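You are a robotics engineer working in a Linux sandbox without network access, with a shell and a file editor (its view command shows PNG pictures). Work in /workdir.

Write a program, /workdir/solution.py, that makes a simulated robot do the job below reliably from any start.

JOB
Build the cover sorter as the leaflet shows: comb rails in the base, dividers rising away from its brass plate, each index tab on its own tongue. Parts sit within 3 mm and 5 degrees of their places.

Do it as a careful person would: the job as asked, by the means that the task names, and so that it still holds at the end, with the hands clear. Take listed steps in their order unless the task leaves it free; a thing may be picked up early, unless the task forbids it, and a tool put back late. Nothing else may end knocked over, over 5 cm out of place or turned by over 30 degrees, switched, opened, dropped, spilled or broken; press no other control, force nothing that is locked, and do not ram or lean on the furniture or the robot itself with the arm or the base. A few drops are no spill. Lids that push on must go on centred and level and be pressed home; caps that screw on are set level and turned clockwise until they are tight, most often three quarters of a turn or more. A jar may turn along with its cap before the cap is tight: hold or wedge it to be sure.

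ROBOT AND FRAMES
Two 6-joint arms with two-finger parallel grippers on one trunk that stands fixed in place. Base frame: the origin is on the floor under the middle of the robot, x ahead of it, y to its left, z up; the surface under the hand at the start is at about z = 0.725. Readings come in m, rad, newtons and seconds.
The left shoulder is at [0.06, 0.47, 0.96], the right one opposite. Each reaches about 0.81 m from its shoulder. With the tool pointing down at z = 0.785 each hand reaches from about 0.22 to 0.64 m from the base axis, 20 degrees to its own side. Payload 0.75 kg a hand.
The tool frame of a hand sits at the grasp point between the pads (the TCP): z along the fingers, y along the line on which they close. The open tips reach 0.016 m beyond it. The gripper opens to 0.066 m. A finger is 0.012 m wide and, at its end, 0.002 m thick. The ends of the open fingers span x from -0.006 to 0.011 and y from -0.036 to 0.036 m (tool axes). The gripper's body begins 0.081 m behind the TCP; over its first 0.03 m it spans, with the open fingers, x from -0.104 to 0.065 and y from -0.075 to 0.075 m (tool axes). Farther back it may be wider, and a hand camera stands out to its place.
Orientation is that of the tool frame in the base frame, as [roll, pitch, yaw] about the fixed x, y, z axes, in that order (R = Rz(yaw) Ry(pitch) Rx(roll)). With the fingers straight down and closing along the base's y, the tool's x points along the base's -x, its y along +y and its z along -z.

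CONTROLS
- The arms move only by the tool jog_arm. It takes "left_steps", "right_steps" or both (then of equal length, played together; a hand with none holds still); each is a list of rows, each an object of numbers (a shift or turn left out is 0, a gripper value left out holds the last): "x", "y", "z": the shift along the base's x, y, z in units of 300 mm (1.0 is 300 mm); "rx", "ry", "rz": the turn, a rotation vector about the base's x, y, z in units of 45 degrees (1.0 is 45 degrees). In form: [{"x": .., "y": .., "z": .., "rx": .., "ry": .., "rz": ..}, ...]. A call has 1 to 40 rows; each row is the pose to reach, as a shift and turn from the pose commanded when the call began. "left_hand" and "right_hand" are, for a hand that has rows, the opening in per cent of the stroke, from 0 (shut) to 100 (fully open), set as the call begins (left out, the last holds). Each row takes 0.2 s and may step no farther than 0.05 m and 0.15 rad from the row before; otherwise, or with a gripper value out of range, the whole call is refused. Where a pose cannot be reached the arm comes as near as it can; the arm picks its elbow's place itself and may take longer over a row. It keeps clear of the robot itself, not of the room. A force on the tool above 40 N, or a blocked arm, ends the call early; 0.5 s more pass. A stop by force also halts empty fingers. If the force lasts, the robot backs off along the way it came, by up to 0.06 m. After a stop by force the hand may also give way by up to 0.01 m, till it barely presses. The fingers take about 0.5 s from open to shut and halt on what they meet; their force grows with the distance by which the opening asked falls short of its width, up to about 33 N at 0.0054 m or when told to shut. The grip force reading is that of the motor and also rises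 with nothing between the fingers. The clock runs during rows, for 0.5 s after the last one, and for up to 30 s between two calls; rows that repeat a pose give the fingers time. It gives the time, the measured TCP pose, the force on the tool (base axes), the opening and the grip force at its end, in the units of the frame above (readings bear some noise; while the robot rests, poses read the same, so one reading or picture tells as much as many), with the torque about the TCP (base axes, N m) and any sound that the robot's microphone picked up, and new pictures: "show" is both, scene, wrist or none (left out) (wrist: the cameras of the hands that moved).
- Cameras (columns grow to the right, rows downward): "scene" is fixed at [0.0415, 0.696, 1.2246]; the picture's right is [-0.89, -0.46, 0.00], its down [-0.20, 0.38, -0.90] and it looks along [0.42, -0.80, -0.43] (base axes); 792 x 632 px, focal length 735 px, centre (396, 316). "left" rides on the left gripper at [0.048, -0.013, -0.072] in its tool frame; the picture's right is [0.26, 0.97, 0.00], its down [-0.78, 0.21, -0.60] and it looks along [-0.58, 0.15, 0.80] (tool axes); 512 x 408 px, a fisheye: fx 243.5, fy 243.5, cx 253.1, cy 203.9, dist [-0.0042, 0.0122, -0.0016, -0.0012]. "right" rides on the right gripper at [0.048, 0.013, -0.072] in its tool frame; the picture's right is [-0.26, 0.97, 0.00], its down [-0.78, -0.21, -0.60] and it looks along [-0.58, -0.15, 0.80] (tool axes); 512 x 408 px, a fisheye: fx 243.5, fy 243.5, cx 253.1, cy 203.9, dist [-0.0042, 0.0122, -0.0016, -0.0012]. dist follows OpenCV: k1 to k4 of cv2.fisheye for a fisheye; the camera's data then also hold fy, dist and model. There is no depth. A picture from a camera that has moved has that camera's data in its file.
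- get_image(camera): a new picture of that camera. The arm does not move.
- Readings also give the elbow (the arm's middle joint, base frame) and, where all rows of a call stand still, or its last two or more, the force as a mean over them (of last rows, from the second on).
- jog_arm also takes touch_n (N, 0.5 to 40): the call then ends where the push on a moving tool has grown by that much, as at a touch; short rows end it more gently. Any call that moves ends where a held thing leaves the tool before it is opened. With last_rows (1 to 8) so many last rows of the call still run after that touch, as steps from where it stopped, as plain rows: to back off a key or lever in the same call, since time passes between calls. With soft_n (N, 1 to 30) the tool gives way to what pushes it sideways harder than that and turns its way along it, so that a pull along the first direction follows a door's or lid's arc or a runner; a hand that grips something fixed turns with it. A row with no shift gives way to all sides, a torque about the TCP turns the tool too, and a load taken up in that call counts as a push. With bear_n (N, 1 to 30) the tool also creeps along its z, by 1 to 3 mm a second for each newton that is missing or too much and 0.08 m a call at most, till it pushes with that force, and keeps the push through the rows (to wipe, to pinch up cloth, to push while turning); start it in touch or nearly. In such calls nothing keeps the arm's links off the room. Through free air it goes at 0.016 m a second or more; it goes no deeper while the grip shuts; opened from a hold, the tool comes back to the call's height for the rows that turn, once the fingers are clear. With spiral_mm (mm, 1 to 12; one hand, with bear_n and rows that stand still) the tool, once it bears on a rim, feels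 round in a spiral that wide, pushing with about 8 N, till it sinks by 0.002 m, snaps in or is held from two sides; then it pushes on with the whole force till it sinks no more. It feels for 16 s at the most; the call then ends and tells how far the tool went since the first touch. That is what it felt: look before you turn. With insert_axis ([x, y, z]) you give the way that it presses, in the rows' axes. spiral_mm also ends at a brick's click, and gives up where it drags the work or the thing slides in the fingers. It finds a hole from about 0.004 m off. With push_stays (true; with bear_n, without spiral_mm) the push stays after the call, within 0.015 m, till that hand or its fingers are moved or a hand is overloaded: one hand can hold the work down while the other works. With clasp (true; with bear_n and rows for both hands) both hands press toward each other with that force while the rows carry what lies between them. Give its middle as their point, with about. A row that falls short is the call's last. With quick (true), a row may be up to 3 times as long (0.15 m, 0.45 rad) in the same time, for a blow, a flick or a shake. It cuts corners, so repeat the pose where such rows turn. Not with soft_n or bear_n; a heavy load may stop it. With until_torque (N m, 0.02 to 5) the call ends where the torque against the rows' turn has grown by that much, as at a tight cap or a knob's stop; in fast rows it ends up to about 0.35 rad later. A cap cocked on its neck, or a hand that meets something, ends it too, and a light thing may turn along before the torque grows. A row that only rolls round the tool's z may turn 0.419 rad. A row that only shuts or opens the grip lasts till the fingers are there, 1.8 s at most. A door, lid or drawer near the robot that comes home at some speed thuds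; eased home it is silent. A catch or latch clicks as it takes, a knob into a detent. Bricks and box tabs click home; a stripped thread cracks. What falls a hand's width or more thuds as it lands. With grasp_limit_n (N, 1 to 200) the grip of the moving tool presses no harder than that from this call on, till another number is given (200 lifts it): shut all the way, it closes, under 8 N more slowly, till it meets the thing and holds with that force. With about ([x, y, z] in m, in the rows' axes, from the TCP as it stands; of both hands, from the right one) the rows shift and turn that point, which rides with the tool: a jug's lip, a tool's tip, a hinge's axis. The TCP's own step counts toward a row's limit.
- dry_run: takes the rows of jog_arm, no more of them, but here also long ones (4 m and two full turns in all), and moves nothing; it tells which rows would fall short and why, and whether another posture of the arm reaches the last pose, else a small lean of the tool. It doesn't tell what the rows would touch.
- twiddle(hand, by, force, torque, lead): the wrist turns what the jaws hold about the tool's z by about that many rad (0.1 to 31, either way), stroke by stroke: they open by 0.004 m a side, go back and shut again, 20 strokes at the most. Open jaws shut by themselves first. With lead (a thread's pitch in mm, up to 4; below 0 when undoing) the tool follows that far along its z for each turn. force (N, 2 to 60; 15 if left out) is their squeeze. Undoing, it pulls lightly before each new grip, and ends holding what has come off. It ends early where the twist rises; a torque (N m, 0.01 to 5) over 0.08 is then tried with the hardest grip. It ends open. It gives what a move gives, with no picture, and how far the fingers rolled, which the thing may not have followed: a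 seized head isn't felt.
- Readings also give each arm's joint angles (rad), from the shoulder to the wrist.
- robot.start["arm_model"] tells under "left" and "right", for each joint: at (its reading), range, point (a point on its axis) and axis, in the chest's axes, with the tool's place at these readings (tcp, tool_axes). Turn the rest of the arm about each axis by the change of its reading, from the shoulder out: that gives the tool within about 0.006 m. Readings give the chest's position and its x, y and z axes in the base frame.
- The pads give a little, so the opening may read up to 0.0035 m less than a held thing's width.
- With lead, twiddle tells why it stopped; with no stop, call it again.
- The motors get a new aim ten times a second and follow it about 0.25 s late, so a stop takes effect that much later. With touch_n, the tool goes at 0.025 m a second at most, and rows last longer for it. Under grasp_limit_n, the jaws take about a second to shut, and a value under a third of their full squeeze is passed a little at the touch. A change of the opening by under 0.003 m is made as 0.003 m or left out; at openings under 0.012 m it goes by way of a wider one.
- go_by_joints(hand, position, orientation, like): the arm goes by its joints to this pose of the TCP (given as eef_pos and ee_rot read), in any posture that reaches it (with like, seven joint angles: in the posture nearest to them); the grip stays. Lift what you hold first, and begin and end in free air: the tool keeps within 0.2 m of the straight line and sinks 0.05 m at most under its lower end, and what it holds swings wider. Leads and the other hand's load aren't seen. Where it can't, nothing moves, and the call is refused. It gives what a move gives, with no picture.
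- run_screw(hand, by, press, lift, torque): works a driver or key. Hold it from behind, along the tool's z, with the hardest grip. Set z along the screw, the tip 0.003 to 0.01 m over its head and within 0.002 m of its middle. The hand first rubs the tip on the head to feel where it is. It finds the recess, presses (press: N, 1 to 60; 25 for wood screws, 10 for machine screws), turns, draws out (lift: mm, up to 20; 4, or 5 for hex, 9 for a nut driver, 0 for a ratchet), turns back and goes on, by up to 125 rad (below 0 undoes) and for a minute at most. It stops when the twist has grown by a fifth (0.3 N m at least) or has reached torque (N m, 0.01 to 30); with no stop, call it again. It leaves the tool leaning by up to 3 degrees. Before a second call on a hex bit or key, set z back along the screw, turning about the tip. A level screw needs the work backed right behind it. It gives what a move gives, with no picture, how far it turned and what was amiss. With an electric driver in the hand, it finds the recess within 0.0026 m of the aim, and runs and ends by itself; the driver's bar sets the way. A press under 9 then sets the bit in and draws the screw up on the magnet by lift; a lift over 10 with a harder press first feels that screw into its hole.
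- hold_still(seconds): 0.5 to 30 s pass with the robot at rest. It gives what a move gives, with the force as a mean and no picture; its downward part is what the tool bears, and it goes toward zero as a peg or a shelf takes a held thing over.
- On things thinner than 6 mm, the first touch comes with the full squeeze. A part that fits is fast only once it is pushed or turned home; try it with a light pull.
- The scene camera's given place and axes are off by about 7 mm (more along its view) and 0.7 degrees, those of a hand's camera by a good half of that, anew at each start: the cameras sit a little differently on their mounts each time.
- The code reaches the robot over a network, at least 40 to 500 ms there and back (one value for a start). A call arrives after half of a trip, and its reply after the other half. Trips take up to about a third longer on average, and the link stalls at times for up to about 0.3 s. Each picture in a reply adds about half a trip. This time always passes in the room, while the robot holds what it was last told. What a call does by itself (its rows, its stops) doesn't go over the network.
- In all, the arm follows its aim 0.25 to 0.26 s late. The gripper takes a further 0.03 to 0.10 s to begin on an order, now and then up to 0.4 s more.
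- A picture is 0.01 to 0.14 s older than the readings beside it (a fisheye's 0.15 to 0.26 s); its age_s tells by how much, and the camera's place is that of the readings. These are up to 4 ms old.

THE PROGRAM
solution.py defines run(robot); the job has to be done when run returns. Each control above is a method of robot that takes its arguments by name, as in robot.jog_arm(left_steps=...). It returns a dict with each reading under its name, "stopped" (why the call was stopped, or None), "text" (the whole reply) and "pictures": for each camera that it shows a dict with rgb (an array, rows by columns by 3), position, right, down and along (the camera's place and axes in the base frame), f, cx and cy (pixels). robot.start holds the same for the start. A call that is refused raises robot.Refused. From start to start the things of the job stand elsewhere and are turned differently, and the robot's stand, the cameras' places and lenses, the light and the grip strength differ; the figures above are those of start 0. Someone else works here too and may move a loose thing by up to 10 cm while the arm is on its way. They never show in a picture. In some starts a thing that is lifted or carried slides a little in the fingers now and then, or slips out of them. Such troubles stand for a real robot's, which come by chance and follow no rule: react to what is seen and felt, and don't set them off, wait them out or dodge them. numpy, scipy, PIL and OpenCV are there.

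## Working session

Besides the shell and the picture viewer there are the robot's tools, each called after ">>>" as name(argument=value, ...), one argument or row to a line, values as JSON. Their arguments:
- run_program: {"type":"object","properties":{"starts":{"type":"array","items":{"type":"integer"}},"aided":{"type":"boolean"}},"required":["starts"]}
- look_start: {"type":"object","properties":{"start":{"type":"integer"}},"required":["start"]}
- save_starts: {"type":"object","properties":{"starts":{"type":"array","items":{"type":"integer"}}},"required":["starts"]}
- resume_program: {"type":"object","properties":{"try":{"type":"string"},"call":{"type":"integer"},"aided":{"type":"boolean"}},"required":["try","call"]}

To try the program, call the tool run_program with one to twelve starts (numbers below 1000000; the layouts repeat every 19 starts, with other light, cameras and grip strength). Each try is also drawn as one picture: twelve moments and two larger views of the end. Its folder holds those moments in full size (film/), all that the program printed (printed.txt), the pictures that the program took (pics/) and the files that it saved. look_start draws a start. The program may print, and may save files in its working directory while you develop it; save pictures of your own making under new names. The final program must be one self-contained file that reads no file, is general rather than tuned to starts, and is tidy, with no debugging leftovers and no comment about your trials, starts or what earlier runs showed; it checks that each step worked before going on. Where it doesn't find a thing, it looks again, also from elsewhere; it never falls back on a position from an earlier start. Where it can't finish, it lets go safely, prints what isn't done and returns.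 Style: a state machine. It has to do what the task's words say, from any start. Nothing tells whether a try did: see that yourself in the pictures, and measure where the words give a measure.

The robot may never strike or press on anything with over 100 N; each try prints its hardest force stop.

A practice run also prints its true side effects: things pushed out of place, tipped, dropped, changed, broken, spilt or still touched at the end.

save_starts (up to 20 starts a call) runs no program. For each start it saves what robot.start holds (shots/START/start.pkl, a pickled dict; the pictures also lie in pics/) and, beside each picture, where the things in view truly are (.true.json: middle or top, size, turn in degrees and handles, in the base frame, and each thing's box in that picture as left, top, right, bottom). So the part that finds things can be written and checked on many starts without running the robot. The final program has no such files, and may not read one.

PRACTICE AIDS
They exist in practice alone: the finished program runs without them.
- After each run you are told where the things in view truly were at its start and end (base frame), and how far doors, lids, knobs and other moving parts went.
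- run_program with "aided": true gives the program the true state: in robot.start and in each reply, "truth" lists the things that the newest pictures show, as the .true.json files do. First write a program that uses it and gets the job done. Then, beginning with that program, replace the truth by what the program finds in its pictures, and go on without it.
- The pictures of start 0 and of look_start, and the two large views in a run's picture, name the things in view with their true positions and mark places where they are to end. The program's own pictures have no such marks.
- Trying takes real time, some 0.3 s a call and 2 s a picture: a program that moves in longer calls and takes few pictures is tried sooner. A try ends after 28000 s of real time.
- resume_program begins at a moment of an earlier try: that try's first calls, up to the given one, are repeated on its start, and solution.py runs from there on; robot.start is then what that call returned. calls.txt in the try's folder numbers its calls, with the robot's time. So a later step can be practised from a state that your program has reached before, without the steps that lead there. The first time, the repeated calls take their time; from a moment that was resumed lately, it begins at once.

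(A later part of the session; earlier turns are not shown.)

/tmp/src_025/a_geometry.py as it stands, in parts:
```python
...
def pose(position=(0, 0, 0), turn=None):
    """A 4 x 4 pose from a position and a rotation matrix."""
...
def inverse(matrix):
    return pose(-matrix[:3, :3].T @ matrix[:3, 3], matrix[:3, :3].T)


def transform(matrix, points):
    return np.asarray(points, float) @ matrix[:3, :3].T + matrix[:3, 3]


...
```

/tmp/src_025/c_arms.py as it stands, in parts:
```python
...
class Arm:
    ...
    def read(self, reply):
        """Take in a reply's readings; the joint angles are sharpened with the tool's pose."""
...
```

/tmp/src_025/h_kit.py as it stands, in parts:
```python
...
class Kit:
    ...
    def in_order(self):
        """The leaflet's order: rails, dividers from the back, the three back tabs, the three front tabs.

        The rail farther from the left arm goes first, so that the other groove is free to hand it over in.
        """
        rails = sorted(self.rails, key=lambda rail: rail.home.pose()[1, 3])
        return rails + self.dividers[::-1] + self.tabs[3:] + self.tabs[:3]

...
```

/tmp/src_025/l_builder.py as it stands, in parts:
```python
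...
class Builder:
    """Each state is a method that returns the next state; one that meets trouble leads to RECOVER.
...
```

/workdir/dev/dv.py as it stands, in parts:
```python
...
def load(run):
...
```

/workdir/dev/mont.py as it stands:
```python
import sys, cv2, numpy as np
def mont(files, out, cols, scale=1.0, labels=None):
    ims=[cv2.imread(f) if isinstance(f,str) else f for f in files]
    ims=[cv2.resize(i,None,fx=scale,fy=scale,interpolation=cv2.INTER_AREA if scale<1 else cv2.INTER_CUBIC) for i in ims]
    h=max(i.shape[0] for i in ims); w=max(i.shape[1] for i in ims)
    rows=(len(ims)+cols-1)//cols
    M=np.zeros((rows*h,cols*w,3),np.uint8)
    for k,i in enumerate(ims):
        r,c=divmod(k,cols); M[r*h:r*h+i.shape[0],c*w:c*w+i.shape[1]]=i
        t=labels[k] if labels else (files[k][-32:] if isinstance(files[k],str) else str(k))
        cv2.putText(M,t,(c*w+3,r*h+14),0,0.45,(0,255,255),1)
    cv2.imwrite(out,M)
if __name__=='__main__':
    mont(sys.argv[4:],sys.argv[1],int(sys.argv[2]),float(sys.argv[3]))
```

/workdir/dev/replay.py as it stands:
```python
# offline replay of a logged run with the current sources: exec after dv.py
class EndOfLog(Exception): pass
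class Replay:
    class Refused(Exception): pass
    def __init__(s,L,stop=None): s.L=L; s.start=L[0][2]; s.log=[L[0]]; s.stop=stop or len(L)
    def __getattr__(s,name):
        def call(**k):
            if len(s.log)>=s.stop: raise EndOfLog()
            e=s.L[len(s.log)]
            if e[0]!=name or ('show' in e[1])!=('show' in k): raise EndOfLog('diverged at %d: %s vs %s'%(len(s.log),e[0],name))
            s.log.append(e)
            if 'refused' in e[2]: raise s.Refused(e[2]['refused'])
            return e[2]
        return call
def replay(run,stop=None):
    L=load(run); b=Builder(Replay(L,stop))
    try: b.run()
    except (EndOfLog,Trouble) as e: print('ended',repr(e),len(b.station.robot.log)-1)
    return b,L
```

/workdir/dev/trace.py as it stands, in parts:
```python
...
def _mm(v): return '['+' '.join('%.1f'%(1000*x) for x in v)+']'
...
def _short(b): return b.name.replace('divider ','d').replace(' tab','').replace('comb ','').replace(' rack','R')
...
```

```bash
cd /workdir; ls runs/025_start6; awk 'length>120{print FILENAME":"FNR":"length": "$0}' src/*.py; python -m pyflakes --version; python -m black --version; python -m pycodestyle --version
```

```text
calls.txt
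film
film.png
log.pkl
pics
printed.txt
solution.py
trace.txt
src/a_geometry.py:160:123:         a, b = (((eye - self.points) * normals).sum(axis=1, keepdims=True) for normals in (self.normals_a, self.normals_b))
src/a_geometry.py:161:127:         outward = np.where(a * b < 0, np.abs(b) * self.normals_a + np.abs(a) * self.normals_b, self.normals_a + self.normals_b)
src/a_geometry.py:167:123:         grid = np.array([point for point in product((-1, -0.55, 0, 0.55, 1), repeat=3) if np.sum(np.abs(point) == 1) == 1])
src/b_pictures.py:53:126:             cv2.fillConvexPoly(covered, np.rint(cv2.convexHull(self.project(corners).astype(np.float32))).astype(np.int32), 1)
src/c_arms.py:37:121: HAND_BALLS = np.array([(0, 0, 0, 30), (-61, 0, -134, 66), (0, 25, -15, 31), (0, -25, -15, 31), (-20, 0, -87, 85)]) / 1000
src/d_world.py:177:124:     directions, agreement = map(np.concatenate, zip(*[(sighting.directions, sighting.agreement) for sighting in sightings]))
src/d_world.py:179:127:     return min([best.share()] + [2 * agreement[some].mean() for some in (along, ~along) if some.sum() >= 30]), len(best.pixels)
src/d_world.py:291:123:         _, sizes, directions = np.linalg.svd(stacked.reshape(-1, len(values)) / np.sqrt(len(stacked)), full_matrices=False)
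src/d_world.py:295:122:         guesses = np.r_[np.zeros((1, 6)), 1.3 * self.random.standard_normal((int(min(3000, 60 + 25 * sizes[0] ** 2)), 6))]
src/d_world.py:300:129:                                                sighting.normals[some]) for sighting, some, flow in zip(sightings, picks, flows)])
src/d_world.py:315:129:         trust = np.concatenate([np.where(sighting.crowded(), 0.1, 1.0) / sighting.picture.spread ** 2 for sighting in sightings])
src/d_world.py:327:125:                 sums = both.T @ (weight[:, None] * both) - by_edge.T / (firmness + np.add.reduceat(weight, starts)) @ by_edge
src/d_world.py:334:123:         agreement = (np.abs(offset - jacobian @ step) < np.maximum(1.0, EDGE_LEEWAY * scales)) * np.minimum(1, 2 * clarity)
src/d_world.py:335:127:         for sighting, part in zip(sightings, np.split(agreement, np.cumsum([len(sighting.pixels) for sighting in sightings]))):
src/d_world.py:375:125:         pieces = {frame: [body for body in self.solids() if frame.shape is None or body.rides_on(frame)] for frame in doubts}
src/f_finding.py:69:131:             return [np.exp(-0.5 * (picture.edge_distance(pixels, tangent[:, ::-1] * (-1, 1)) / blur) ** 2) for tangent in tangents]
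src/f_finding.py:83:134:             colours = [[(point, self.colour_map(point[2], colour)) for point in points] for colour, points in template.probes.items()]
src/f_finding.py:103:129:     tops = [transform(local, (x, 0, shape.boxes[0, 1, 2])) for shape, local in plates for x in (np.arange(6) - 2.5) * SLOT_PITCH]
src/f_finding.py:138:133:         clutter, rough, other = (cv2.morphologyEx((seen & on_table & ~under_kit & ~kind).astype(np.uint8), cv2.MORPH_OPEN, square(4))
src/f_finding.py:166:124:             self.depth = np.minimum(self.depth, body.shape.depth(eye[:3, 3], rays @ eye[:3, :3].T).reshape(explained.shape))
src/f_finding.py:175:131:         facing = np.max([-(placed * (normal @ np.swapaxes(seen_from[:, :3, :3], 1, 2))).sum(axis=2) for normal in normals], axis=0)
src/f_finding.py:176:129:         in_front = (distances < self.picture.lookup(self.depth, pixels) + 0.004) & (self.picture.lookup(self.usable, pixels) > 0)
src/f_finding.py:183:121:         further = self.picture.project(transform_by_each(seen_from, shape.points[some] + 0.001 * shape.directions[some]))
src/f_finding.py:204:124:     poses = tumbled(shape, middle, transform(place, middle), np.zeros(3), np.full(len(rolls), yaw_of(place)), rolls, levels)
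src/f_finding.py:226:133:         poses = np.r_[poses, np.repeat(poses, 20, axis=0) @ pose(middle) @ np.array([nudge(step) for step in steps]) @ pose(-middle)]
src/g_planning.py:36:127:         other.cost += np.allclose(other.take[:3, 3], grip.take[:3, 3], atol=0.01) and turn_between(other.take, grip.take) < 0.2
src/g_planning.py:62:127:     skewed = [Grip(pads_at(point, heading, lean), TAB_SIZE[1], 1 + (lean / 35) ** 2 + (skew / 0.35) ** 2, 2 * TAKING_GAP, skew)
src/g_planning.py:64:124:     return square_on + skewed + lying_grips(0, 0.012, TAB_SIZE[0], TAB_SIZE[1], 135, TAKING_GAP) + flat_grips(TAB_SIZE, [0])
src/g_planning.py:74:133:     return [Grip(face @ inverse(lying(size)) @ tips_at((x, 0, size[1] / 5), heading, lean, -EZ), size[2], AWKWARD + (lean / 35) ** 2)
src/g_planning.py:80:140:     return [Grip(tips_at((middle, side * 0.3 * thickness, height), heading, side * np.sign(heading) * lean, side * EY), width, AWKWARD, gap)
src/g_planning.py:153:125:         stages = np.array([tools, tools @ pose(-EZ * STAND_OFF / 2), tools @ pose(-EZ * STAND_OFF), pose(EZ * rise) @ tools])
src/g_planning.py:167:132:         return {hand: costs + self.tool_costs(hand, place @ takes, openings, rise, obstacles) for hand in self.world.hands.values()}
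src/g_planning.py:239:127:             costs = wish + 0.3 * shortfall(hand.arm.leeway(joints), 0.25) + 0.03 * np.abs(joints - hand.arm.joints).max(axis=1)
src/g_planning.py:241:129:             costs = costs[chosen] + shortfall(self.clearance(tools[chosen], hand_points(FULL_OPENING), obstacles) - 0.015, 0.005)
src/g_planning.py:244:125:                 costs += 2 * shape.hides(transform(into, point), transform(into, point + apart[chosen, None] * away[chosen]))
src/g_planning.py:254:126:             corners = [start] + [hand.arm.raised(joints, rise) for joints, rise in zip((start, goal), rises) if rise] + [goal]
src/g_planning.py:260:128:             lack = np.minimum(self.clearance(tools, points, obstacles) - wanted, room_to_stand(hand.arm.forward(samples))).min()
src/h_kit.py:23:135:         self.racks = (self._body("rail rack", block_shape(RAIL_RACK_SIZE)), self._body("divider rack", block_shape(DIVIDER_RACK_SIZE)))
src/h_kit.py:46:136:         return Part(self._body("comb rail", rail_shape()), "cherry", grips, home, length, (0.0004, 0.0004, 0.0002, 0.015, 0.001, 0.003))
src/h_kit.py:61:153:         return Part(self._body(f"{colour} tab", block_shape(TAB_SIZE, TAB_RADIUS)), colour, grips, home, 0.0, (0.0004, 0.0004, 0.0003, 0.02, 0.01, 0.03))
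src/h_kit.py:83:122:         self.world.put(part.body, place.local @ turn if part in self.dividers[1:] else place.local, place.parent, spreads)
src/h_kit.py:111:126:         return any(np.linalg.norm(off[:3, 3]) < SHIFT_ALLOWED and turn_between(off, np.eye(4)) < TURN_ALLOWED for off in offs)
src/h_kit.py:140:125:         return [(self.base.shape, base)] + [(part.body.shape, base @ part.home.local) for part in self.rails + self.dividers]
src/h_kit.py:150:121:     sites = np.array([upright(here[0, 3] + 0.015 * ahead, here[1, 3] + 0.012 * aside, TABLE_Z, yaw_of(here) + 0.1 * turn)
src/h_kit.py:179:121:     tab_homes = [divider.home.local @ tab.home.local for divider, tab in zip(kit.dividers[1:], kit.tabs) if tab in to_do]
src/h_kit.py:185:127:     slide = np.linalg.norm(sites[:, :2, 3] - here[:2, 3], axis=1) + 0.2 * np.linalg.norm(sites[:, :2, 0] - here[:2, 0], axis=1)
src/h_kit.py:194:140:         grips += [Grip(part.body.local @ grip.tool, grip.width, grip.cost + 40 * grip.tool[2, 3]) for grip in part.grips if grip.cost < 2.2]
src/h_kit.py:216:126:     before, after = (min(costs.min() for costs in planner.taking_costs(tab.grips, tab.body.pose(), HOVER, obstacles).values())
src/i_station.py:54:126:         self.scene = self.world.add("camera", None, Picture(robot.start["pictures"]["scene"]).given_pose, None, TRIPOD_SPREAD)
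src/i_station.py:82:142:         return np.concatenate([hand_points(max(hand.arm.opening, opening))] + [np.c_[points, np.full(len(points), 0.002)] for points in held])
src/i_station.py:86:122:         corners, room = self.planner.route(hand, hand.joints_for(tool), self.outline(hand, options.get("opening") or 0.0),
src/i_station.py:135:122:         shot.picture.blot([transform(inverse(self.scene.local), piece) for hand in self.hands for piece in hand.pieces()])
src/i_station.py:159:121:         """Learn from new pictures. What is needed or in doubt is also sought a little way off; the first has to be seen.
src/i_station.py:170:131:             if body in needed and share < (0.3 if body.parent is hand else 0.5) or body in boards and count >= 100 and share < 0.4:
src/j_scout.py:46:137:         hand, tool = station.planner.viewpoint([hand for hand in station.hands if not station.held_by(hand)], point, direction, distance)
src/j_scout.py:125:124:                 evidence += (np.median(yellow[on_plate]) - np.median(yellow[beside]) - expected / 2) * expected / 0.055 ** 2
src/j_scout.py:144:132:         return Overview([shot.placed() for shot in self.shots], [body for body in self.world.solids() if not body.rides_on(sought)])
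src/j_scout.py:172:124:         matches = [(score - lost * 0.3 * np.linalg.norm((place - tab.body.pose())[:2, 3]), place) for lying in {False, lost}
src/j_scout.py:181:139:         found = self._settle(tab.body, [partial(self._try_part_at, tab, place, on_table(0.003, 0.15)) for place in self._tab_matches(tab)])
src/j_scout.py:187:121:         """Guesses at how a part lies: a tab anyhow, where its colour is; a plate the more astray the farther it fell."""
src/j_scout.py:192:131:                            random.uniform(0, np.pi, count), random.choice((0, np.pi / 2), count), random.choice(LEVELS[:2], count))
src/j_scout.py:196:128:                        np.clip(random.uniform(-2, 2, count) * astray, -np.pi / 2, np.pi / 2), random.choice(LEVELS[::2], count))
src/j_scout.py:207:123:                   for place in likeliest_poses(body.shape, self._fallen(part, near), remainders, known, self.world.random)]
src/j_scout.py:208:139:         trials += [partial(self._try_part_at, part, seat.pose() @ turn, (0.001 + 0.04 * part.span, 0.001, 0.001, *np.multiply(turns, 0.5)))
src/j_scout.py:240:141:             self.world.put(part.body, max(part.body.pose(), flipped, key=partial(self._marks, part.body)), None, np.repeat((0.001, 0.03), 3))
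src/k_seating.py:27:129:         return self.move.goal() @ self.foot @ pose((along * self.side, across, height), rotation(EY * tilt)) @ inverse(self.foot)
src/k_seating.py:48:127:             if np.abs(off[:2, 3]).max() < within and abs(off[2, 3]) < 0.002 and abs(yaw_of(off)) * self.part.span < 3 * within:
src/k_seating.py:94:125:         """Level through each gate in turn. What sticks beyond the last one is eased up and lowered again, then drawn out."""
src/k_seating.py:102:122:             gate = max((gate for gate in gates if height > gate - 0.003), default=0.0 if attempts[0.0] < 3 else gates[-1])
src/k_seating.py:106:122:                 self.line_up(along, across, 0.003 + (np.clip(height, gate, gate + 0.008) if attempts[gate] > 1 else gate))
src/l_builder.py:202:124:         self.station.descend_on(place.parent and place.parent.root(), self.move.hand, above @ inverse(self.part.body.local))
src/l_builder.py:234:131:             _, tool = self.planner.viewpoint([hand], transform(base.pose(), EZ * 0.16), np.array((-0.3, hand.arm.side, 1.5)), 0.18)
src/l_builder.py:238:127:                 reports.append(station.look(hand, {base: NUDGED}, {part.body: IN_SEAT for part in self.kit.in_order()}).report)
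src/l_builder.py:264:124:         return State.SURVEY if self.tries[self.part] < TRIES_PER_PART + TRIES_TO_PUT_AWAY * self.holding() else State.LET_GO
src/l_builder.py:271:130:         targets = [(move.place, move.turn, 0.6 * self.tries[part])] + [target for place in away for target in place.targets(EASY)]
python3.13: No module named pyflakes
python3.13: No module named black
python3.13: No module named pycodestyle
```

```bash
cd /workdir; cat dev/ed.py; grep -n "^57[0-9] \|^56[0-9] \|^55[0-9] " runs/025_start100/trace.txt | cut -c1-220 | grep -v "   fit"
```

```text
def sub(p,a,b):
    p='/workdir/src/'+p if '/' not in p else p
    s=open(p).read(); assert s.count(a)>=1,(p,a); open(p,'w').write(s.replace(a,b))
def between_(p,a,b,new):
    p='/workdir/src/'+p if '/' not in p else p
    s=open(p).read(); i=s.index(a); j=s.index(b,i) if b else len(s); open(p,'w').write(s[:i]+new+s[j:])
547:550 1043    bring  [-0.0 -0.0 13.0] got [-1.0 1.9 16.3 16.3] rot [5.1 -6.1 5.3]
548:551 1044    bring  [-0.0 -0.0 13.0] got [0.2 1.1 12.1 12.1] rot [1.1 0.5 2.3]
549:552 1045    bring  [-0.0 -0.0 13.0] got [1.7 -0.1 11.0 11.0] rot [-4.1 8.2 3.7]
550:553 1046    bring  [-0.0 -0.0 13.0] got [0.2 0.6 13.4 13.4] rot [-0.6 1.9 4.5]
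551:554 1047    bring  [-0.0 -0.0 13.0] got [0.2 0.6 13.8 13.8] rot [-0.3 1.6 4.4]
552:555 1049    steady [-0.0 -0.0 9.8] got [-1.0 1.2 13.5 13.5] rot [6.6 -4.2 -0.4]
554:557 1050    look ->  [-0.9 1.9 13.6 13.6] yaw -2.1 sd [0.5 0.2 0.4 3.5 8.1 3.6] ERR[-0.2 -0.2 1.2]
555:558 1053    bring  [-0.0 0.0 16.6] got [-0.3 2.0 15.6 15.6] rot [1.4 5.1 -0.7]
556:559 1054    bring  [-0.0 0.0 16.6] got [0.4 1.3 13.2 13.2] rot [0.8 3.1 -1.7]
557:560 1055    bring  [-0.0 0.0 16.6] got [0.7 1.1 13.7 13.7] rot [-0.7 1.9 5.5]
558:561 1056    bring  [-0.0 0.0 16.6] got [-0.8 1.4 20.1 20.1] rot [2.5 -3.5 0.6]
559:562 1057    bring  [-0.0 0.0 16.6] got [0.3 0.6 15.1 15.1] rot [0.8 -0.3 1.5]
560:563 1058    steady [-0.0 -0.0 11.1] got [-0.5 1.0 14.6 14.6] rot [2.8 -4.6 3.9]
561:564 1060    steady [-0.0 0.0 7.1] got [0.1 -0.2 3.9 3.9] rot [-3.6 2.8 -2.3]
562:565 1061    steady [-0.0 0.0 3.1] got [0.7 -0.6 0.6 0.6] rot [-4.0 4.1 -1.0]
563:566 1062    steady [-0.0 0.0 3.0] got [0.0 -0.2 1.9 1.9] rot [2.6 2.7 -2.4]
564:567 1064    steady [-0.0 0.0 0.5] got [-0.3 0.1 3.1 3.1] rot [2.1 0.2 -1.9]
566:569 1066    look ->  [-0.3 0.2 4.7 4.7] yaw -1.1 sd [0.7 0.2 0.6 3.7 7.8 3.8] ERR[0.5 -0.4 1.3]
567:570 1068    steady [0.0 0.0 0.7] got [-0.4 1.9 0.7 0.7] rot [1.2 -2.3 5.8]
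568:571 1070    steady [0.0 0.0 -0.5] got [-0.4 1.9 0.7 0.7] rot [1.9 -3.5 8.3]
570:572 1070    look ->  [-0.0 0.2 0.9 0.9] yaw 8.4 sd [0.8 0.2 0.7 3.7 7.7 3.8] ERR[0.4 -0.6 1.4]
571:573 1073    bring  [-0.0 -2.6 1.0] got [-0.7 -1.0 0.9 0.9] rot [8.9 1.7 -0.2]
572:574 1074    bring  [-0.0 -2.6 1.0] got [1.2 -2.3 0.7 0.7] rot [-0.4 7.9 -1.7]
573:575 1075    bring  [-0.0 -2.6 1.0] got [0.6 -1.5 0.5 0.5] rot [2.7 1.2 3.2]
574:575 1075 SEAT -> RELEASE 
576:579 1081 RELEASE TROUBLE Trouble('the blue tab does not sit right')
```

```bash
cd /workdir; cat dev/dv.py | head -40; cat > /tmp/q.py <<'E'
exec(open('/workdir/dev/dv.py').read())
L=load('025_start100')
for i in range(548,632):
    T=L[i][2].get('truth') or []
    o=[(t['name'][:6],np.round(np.array(t['centre'])*1000).astype(int).tolist(),t['yaw'],t.get('tilt')) for t in T if 'blue' in t['name'] or ('divider' in t['name'] and abs(t['size'][2]-.121)<.003)]
    if o: print(i,o)
E
OMP_NUM_THREADS=1 python /tmp/q.py; grep "^57[0-9] " runs/025_start100/trace.txt | grep fit | cut -c1-400
```

```text
# dev helpers: load src, build a world from truth, overlays
import glob, pickle, json, sys, time
for _f in sorted(glob.glob('/workdir/src/*.py')): exec(compile(open(_f).read(),_f,'exec'))
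sys.path.insert(0,'/workdir/dev')
from mont import mont
np.set_printoptions(precision=4,suppress=True,linewidth=190)
class _Pic(dict):
    def __getitem__(s,k):
        v=dict.__getitem__(s,k); return cv2.imdecode(v,1) if k=='rgb' and v.ndim<3 else v
def load(run):
    f=open(sorted(glob.glob(f'/workdir/runs/{run}*'))[0]+'/log.pkl','rb'); L=[]
    while True:
        try: e=pickle.load(f)
        except Exception: break
        L+=e if isinstance(e,list) else [e]
    for e in L:
        if e[2].get('pictures'): e[2]['pictures']={c:_Pic(p) for c,p in e[2]['pictures'].items()}
    return L
def overlay(w,pic,cam,bodies=None,z=2,mask=True):
    im=cv2.resize(pic.rgb[...,::-1].copy(),None,fx=z,fy=z,interpolation=cv2.INTER_CUBIC)
    if mask:
        cs,_=cv2.findContours(cv2.resize(pic.usable,None,fx=z,fy=z,interpolation=cv2.INTER_NEAREST),cv2.RETR_LIST,cv2.CHAIN_APPROX_SIMPLE); cv2.drawContours(im,cs,-1,(0,0,255),1)
    s=Sighting(pic,cam,bodies if bodies is not None else [b for b in w.solids() if len(b.shape.points)],w.solids(),spacing=5)
    for u in s.pixels: cv2.circle(im,tuple((((u+.5)*z-.5)*8).round().astype(int)),7,(255,255,0),-1,cv2.LINE_AA,3)
    return im
def rectify(pic,Tc,M,xr,yr,res):
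    xs=np.arange(xr[0],xr[1],res); ys=np.arange(yr[1],yr[0],-res)
    P=xs[None,:,None]*EX+ys[:,None,None]*EY
    U=pic.project(transform(inverse(Tc)@M,P)).astype(np.float32)
    return cv2.remap(np.ascontiguousarray(pic.rgb[...,::-1]),U[...,0],U[...,1],cv2.INTER_CUBIC)
def rep(r): return ' '.join(f'{b.name}:{a:.2f}/{n}' for b,(a,n) in r.items() if n>=12)
def true_things(seed):
    T={}
    for c in ['scene','left','right']:
        for t in json.load(open(f'/workdir/shots/{seed%19}/pics/000_{c}.true.json'))['things']: T[(t['name'],tuple(t['centre']))]=t
    return list(T.values())
def tpose(t): return upright(t['centre'][0],t['centre'][1],t['foot_top_z'][0],np.radians(t['yaw']))
def truth_world(start,seed,racks=True):
    arms={h:Arm(h,start) for h in('left','right')}; w=World(arms); T=true_things(seed); B={}
    for h,H in w.hands.items():
548 [('plywoo', [468, 31, 805], -85.0, 0), ('blue i', [471, -9, 884], -85.0, 2)]
549 [('plywoo', [468, 31, 805], -85.0, 0), ('blue i', [471, -9, 884], -85.0, 2)]
550 [('plywoo', [468, 31, 805], -85.0, 0), ('blue i', [473, -12, 885], -85.0, 3)]
551 [('plywoo', [468, 31, 805], -85.0, 0), ('blue i', [472, -11, 881], -85.0, 2)]
552 [('plywoo', [468, 31, 805], -85.0, 0), ('blue i', [471, -10, 880], -85.0, 2)]
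553 [('plywoo', [468, 31, 805], -85.0, 0), ('blue i', [472, -11, 882], -85.0, 2)]
554 [('plywoo', [468, 31, 805], -85.0, 0), ('blue i', [472, -11, 883], -85.0, 2)]
555 [('plywoo', [468, 31, 805], -85.0, 0), ('blue i', [473, -12, 882], -85.0, 2)]
556 [('plywoo', [468, 31, 805], -85.0, 0), ('blue i', [473, -12, 882], -85.0, 2)]
557 [('plywoo', [468, 31, 805], -85.0, 0), ('blue i', [473, -12, 882], -85.0, 2)]
558 [('plywoo', [468, 31, 805], -85.0, 0), ('blue i', [473, -11, 885], -85.0, 2)]
559 [('plywoo', [468, 31, 805], -85.0, 0), ('blue i', [473, -11, 882], -85.0, 2)]
560 [('plywoo', [468, 31, 805], -85.0, 0), ('blue i', [472, -10, 883], -85.0, 2)]
561 [('plywoo', [468, 31, 805], -85.0, 0), ('blue i', [473, -12, 889], -85.0, 2)]
562 [('plywoo', [468, 31, 805], -85.0, 0), ('blue i', [472, -11, 884], -85.0, 2)]
563 [('plywoo', [468, 31, 805], -85.0, 0), ('blue i', [473, -12, 884], -85.0, 2)]
564 [('plywoo', [468, 31, 805], -85.0, 0), ('blue i', [471, -11, 873], -85.0, 2)]
565 [('plywoo', [468, 31, 805], -85.0, 0), ('blue i', [471, -10, 869], -85.0, 2)]
566 [('plywoo', [468, 31, 805], -85.0, 0), ('blue i', [471, -11, 871], -85.0, 2)]
567 [('plywoo', [468, 30, 806], -85.0, 0), ('blue i', [472, -11, 872], -85.0, 2)]
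568 [('plywoo', [469, 30, 806], -85.0, 1), ('blue i', [473, -11, 873], -85.0, 2)]
569 [('plywoo', [469, 30, 806], -85.0, 1), ('blue i', [473, -11, 873], -85.0, 2)]
570 [('plywoo', [469, 30, 806], -85.0, 2), ('blue i', [475, -11, 869], -85.0, 2)]
571 [('plywoo', [469, 30, 806], -85.0, 2), ('blue i', [475, -11, 869], -85.0, 2)]
572 [('plywoo', [469, 30, 806], -85.0, 2), ('blue i', [475, -11, 869], -85.0, 2)]
573 [('plywoo', [469, 30, 806], -85.0, 1), ('blue i', [474, -12, 870], -85.0, 2)]
574 [('plywoo', [468, 31, 805], -85.0, 0), ('blue i', [473, -11, 870], -85.0, 2)]
575 [('plywoo', [469, 31, 806], -85.0, 1), ('blue i', [473, -11, 869], -85.0, 2)]
576 [('plywoo', [469, 31, 806], -85.0, 1), ('blue i', [475, -11, 872], -85.0, 2)]
577 [('plywoo', [468, 31, 806], -85.0, 0), ('blue i', [472, -12, 869], -85.0, 1)]
578 [('plywoo', [468, 31, 806], -85.0, 0), ('blue i', [471, -11, 869], -86.0, 0)]
579 [('plywoo', [468, 31, 806], -85.0, 0), ('blue i', [471, -11, 869], -86.0, 0)]
580 [('plywoo', [468, 31, 806], -85.0, 0), ('blue i', [471, -11, 869], -86.0, 0)]
581 [('plywoo', [468, 31, 806], -85.0, 0), ('blue i', [471, -11, 869], -86.0, 0)]
582 [('plywoo', [468, 31, 806], -85.0, 0), ('blue i', [471, -11, 869], -86.0, 0)]
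583 [('plywoo', [468, 31, 806], -85.0, 0), ('blue i', [471, -11, 869], -86.0, 0)]
584 [('plywoo', [468, 31, 806], -85.0, 0), ('blue i', [471, -11, 869], -86.0, 0)]
585 [('plywoo', [468, 31, 806], -85.0, 0), ('blue i', [471, -11, 869], -86.0, 0)]
586 [('plywoo', [468, 31, 806], -85.0, 0), ('blue i', [471, -11, 869], -86.0, 0)]
587 [('plywoo', [468, 31, 806], -85.0, 0), ('blue i', [471, -11, 869], -86.0, 0)]
588 [('plywoo', [468, 31, 806], -85.0, 0), ('blue i', [471, -11, 869], -86.0, 0)]
589 [('plywoo', [468, 31, 806], -85.0, 0), ('blue i', [471, -11, 869], -86.0, 0)]
590 [('plywoo', [468, 31, 806], -85.0, 0), ('blue i', [471, -11, 869], -86.0, 0)]
591 [('plywoo', [468, 31, 806], -85.0, 0), ('blue i', [471, -11, 869], -86.0, 0)]
592 [('plywoo', [468, 31, 806], -85.0, 0), ('blue i', [471, -11, 869], -86.0, 0)]
593 [('plywoo', [468, 31, 806], -85.0, 0), ('blue i', [471, -11, 869], -86.0, 0)]
594 [('plywoo', [468, 31, 806], -85.0, 0), ('blue i', [471, -11, 869], -86.0, 0)]
595 [('plywoo', [468, 31, 806], -85.0, 0), ('blue i', [471, -11, 869], -86.0, 0)]
596 [('plywoo', [468, 31, 806], -85.0, 0), ('blue i', [471, -11, 869], -86.0, 0)]
597 [('plywoo', [468, 31, 806], -85.0, 0), ('blue i', [471, -11, 869], -86.0, 0)]
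598 [('plywoo', [468, 31, 806], -85.0, 0), ('blue i', [471, -11, 869], -86.0, 0)]
599 [('plywoo', [468, 31, 806], -85.0, 0), ('blue i', [471, -11, 869], -86.0, 0)]
600 [('plywoo', [468, 31, 806], -85.0, 0), ('blue i', [471, -11, 869], -86.0, 0)]
601 [('plywoo', [468, 31, 806], -85.0, 0), ('blue i', [471, -11, 869], -86.0, 0)]
602 [('plywoo', [468, 31, 806], -85.0, 0), ('blue i', [471, -11, 869], -86.0, 0)]
603 [('plywoo', [468, 31, 806], -85.0, 0), ('blue i', [471, -11, 869], -86.0, 0)]
604 [('plywoo', [468, 31, 806], -85.0, 0), ('blue i', [471, -11, 869], -86.0, 0)]
605 [('plywoo', [468, 31, 806], -85.0, 0), ('blue i', [471, -11, 869], -86.0, 0)]
606 [('plywoo', [468, 31, 806], -85.0, 0), ('blue i', [471, -11, 869], -86.0, 0)]
607 [('plywoo', [468, 31, 806], -85.0, 0), ('blue i', [471, -11, 869], -86.0, 0)]
608 [('plywoo', [469, 31, 806], -85.0, 1), ('blue i', [473, -11, 869], -86.0, 0)]
609 [('plywoo', [468, 30, 805], -85.0, 0), ('blue i', [474, -12, 900], -86.0, 1)]
610 [('plywoo', [468, 30, 805], -85.0, 0), ('blue i', [474, -12, 900], -86.0, 1)]
611 [('plywoo', [468, 30, 805], -85.0, 0), ('blue i', [475, -12, 902], -85.0, 3)]
612 [('plywoo', [468, 30, 805], -85.0, 0), ('blue i', [475, -12, 902], -85.0, 3)]
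613 [('plywoo', [468, 30, 805], -85.0, 0), ('blue i', [471, -11, 888], -85.0, 1)]
614 [('plywoo', [468, 30, 805], -85.0, 0), ('blue i', [471, -11, 888], -85.0, 1)]
615 [('plywoo', [468, 30, 805], -85.0, 0), ('blue i', [471, -11, 882], -85.0, 1)]
616 [('plywoo', [468, 30, 805], -85.0, 0), ('blue i', [469, -12, 881], -85.0, 1)]
617 [('plywoo', [468, 30, 805], -85.0, 0), ('blue i', [470, -12, 882], -85.0, 1)]
618 [('plywoo', [468, 30, 805], -85.0, 0), ('blue i', [471, -11, 882], -85.0, 1)]
619 [('plywoo', [468, 30, 805], -85.0, 0), ('blue i', [471, -13, 877], -85.0, 1)]
620 [('plywoo', [468, 30, 805], -85.0, 0), ('blue i', [471, -12, 874], -85.0, 0)]
621 [('plywoo', [468, 30, 806], -85.0, 0), ('blue i', [470, -12, 872], -85.0, 1)]
622 [('plywoo', [467, 30, 806], -85.0, 1), ('blue i', [470, -12, 869], -85.0, 1)]
623 [('plywoo', [467, 30, 806], -85.0, 1), ('blue i', [470, -12, 869], -85.0, 1)]
624 [('plywoo', [468, 30, 806], -85.0, 0), ('blue i', [471, -12, 870], -85.0, 1)]
625 [('plywoo', [468, 30, 806], -85.0, 0), ('blue i', [471, -12, 871], -85.0, 1)]
626 [('plywoo', [468, 30, 805], -85.0, 0), ('blue i', [471, -12, 869], -85.0, 0)]
627 [('plywoo', [468, 30, 805], -85.0, 0), ('blue i', [471, -12, 869], -85.0, 0)]
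628 [('plywoo', [468, 30, 805], -85.0, 0), ('blue i', [471, -12, 869], -85.0, 0)]
629 [('plywoo', [468, 30, 805], -85.0, 0), ('blue i', [471, -12, 869], -85.0, 0)]
630 [('plywoo', [468, 30, 805], -85.0, 0), ('blue i', [471, -12, 869], -85.0, 0)]
631 [('plywoo', [468, 30, 805], -85.0, 0), ('blue i', [471, -12, 869], -85.0, 0)]
572 1070       fit base:91/632+s93/400 railR:s96/99 drack:93/32 rail:s90/43 rail:100/22 d1:86/33 d2:86/45+s100/21 d3:95/73+s96/33 d4:97/84+s97/45 d5:100/54+s100/56 d7:100/119+s98/70 red:s90/22 orange:s100/27 yellow:s87/21 green:99/108 purple:s90/21 d6!:99/87+s98/64 blue:91/47
579 1081       fit base:19/9+s70/65 railR:s96/99 drack:94/54 rail:s88/43 rail:77/36 d1:97/47 d2:94/54+s100/21 d3:97/57+s96/33 d4:100/71+s99/45 d5:96/71+s100/56 d6:18/84+s51/64 d7:98/137+s98/84 red:s90/22 orange:s100/27 yellow:s87/21 green:88/76 purple:s95/21 blue!:93/44+s100/9
```

```bash
cd /workdir; cat dev/t30.py; cat dev/rs.py | head -40
```

```text
# replay with hooks, pickle the builder at the entry of given states/calls: python dev/t30.py RUN hooks(comma) calls...
import sys,pickle,copyreg
exec(open('/workdir/dev/dv.py').read())
for h in sys.argv[2].split(','):
    if h!='-': exec(open('/workdir/dev/%s.py'%h).read())
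exec(open('/workdir/dev/trace.py').read()); exec(open('/workdir/dev/replay.py').read())
calls=[int(x) for x in sys.argv[3:]]
class Pk(pickle.Pickler):
    def persistent_id(s,o): return 'robot' if isinstance(o,Replay) else None
def hook(name):
    f=getattr(Builder,name)
    def g(s):
        n=len(s.station.robot.log)-1
        if n in calls:
            with open('/tmp/b_%s_%d_%s.pkl'%(sys.argv[1],n,name),'wb') as o: Pk(o).dump(s)
            print('saved',n,name,flush=True)
        return f(s)
    g.__name__=name
    setattr(Builder,name,g)
for n in('search','choose','lift','carry','seat','slide','approach','replan'): hook(n)
t=time.time(); b,L=replay(sys.argv[1],max(calls)+2); print('\n'.join(TR[-5:])); print('cpu',time.time()-t)
# offline: replay a run's log with current src and tracing; python dev/rs.py RUN [stop] > trace
import sys
exec(open('/workdir/dev/dv.py').read()); exec(open('/workdir/dev/trace.py').read()); exec(open('/workdir/dev/replay.py').read())
t=time.time(); b,L=replay(sys.argv[1],int(sys.argv[2]) if len(sys.argv)>2 else None); print('\n'.join(TR)); print('cpu',time.time()-t)
```

```bash
cd /workdir; cat dev/replay.py; cat > dev/t41.py <<'E'
# replay with a given src; print base-relative estimated offsets of seated parts at each choose
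import sys
exec(open('/workdir/dev/dv.py').read().replace('/workdir/src/',sys.argv[1]+'/'))
exec(open('/workdir/dev/trace.py').read()); exec(open('/workdir/dev/replay.py').read())
_c=Builder.choose
def ch(s):
    k=s.kit; out=[]
    for p in k.in_order():
        if p.place is p.home:
            ideal=p.home.local if not p.is_tab else k.dividers[1+k.tabs.index(p)].home.local@p.home.local
            m=p.body.shape.bounds.mean(axis=0)
            d=transform(inverse(k.base.pose())@p.body.pose(),m)-transform(ideal,m); e=transform(p.body.local,m)-transform(p.home.local,m)
            out.append((np.linalg.norm(d),'%s %s/%.1f'%(_short(p.body),_mm(d),1000*np.linalg.norm(e))))
    out.sort(reverse=True)
    print(len(s.station.robot.log)-1,' '.join(o[1] for o in out[:3]),flush=True)
    return _c(s)
Builder.choose=ch
replay(sys.argv[2],None)
E
export OMP_NUM_THREADS=1; (for s in 100 113 6; do python dev/t41.py /tmp/src_025 025_start$s > /tmp/o41_$s.txt 2>&1; done) & (for s in 44 98 99; do python dev/t41.py /tmp/src_025 025_start$s > /tmp/o41_$s.txt 2>&1; done) & sleep 1; echo started
```

```text
# offline replay of a logged run with the current sources: exec after dv.py
class EndOfLog(Exception): pass
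class Replay:
    class Refused(Exception): pass
    def __init__(s,L,stop=None): s.L=L; s.start=L[0][2]; s.log=[L[0]]; s.stop=stop or len(L)
    def __getattr__(s,name):
        def call(**k):
            if len(s.log)>=s.stop: raise EndOfLog()
            e=s.L[len(s.log)]
            if e[0]!=name or ('show' in e[1])!=('show' in k): raise EndOfLog('diverged at %d: %s vs %s'%(len(s.log),e[0],name))
            s.log.append(e)
            if 'refused' in e[2]: raise s.Refused(e[2]['refused'])
            return e[2]
        return call
def replay(run,stop=None):
    L=load(run); b=Builder(Replay(L,stop))
    try: b.run()
    except (EndOfLog,Trouble) as e: print('ended',repr(e),len(b.station.robot.log)-1)
    return b,L
started
```

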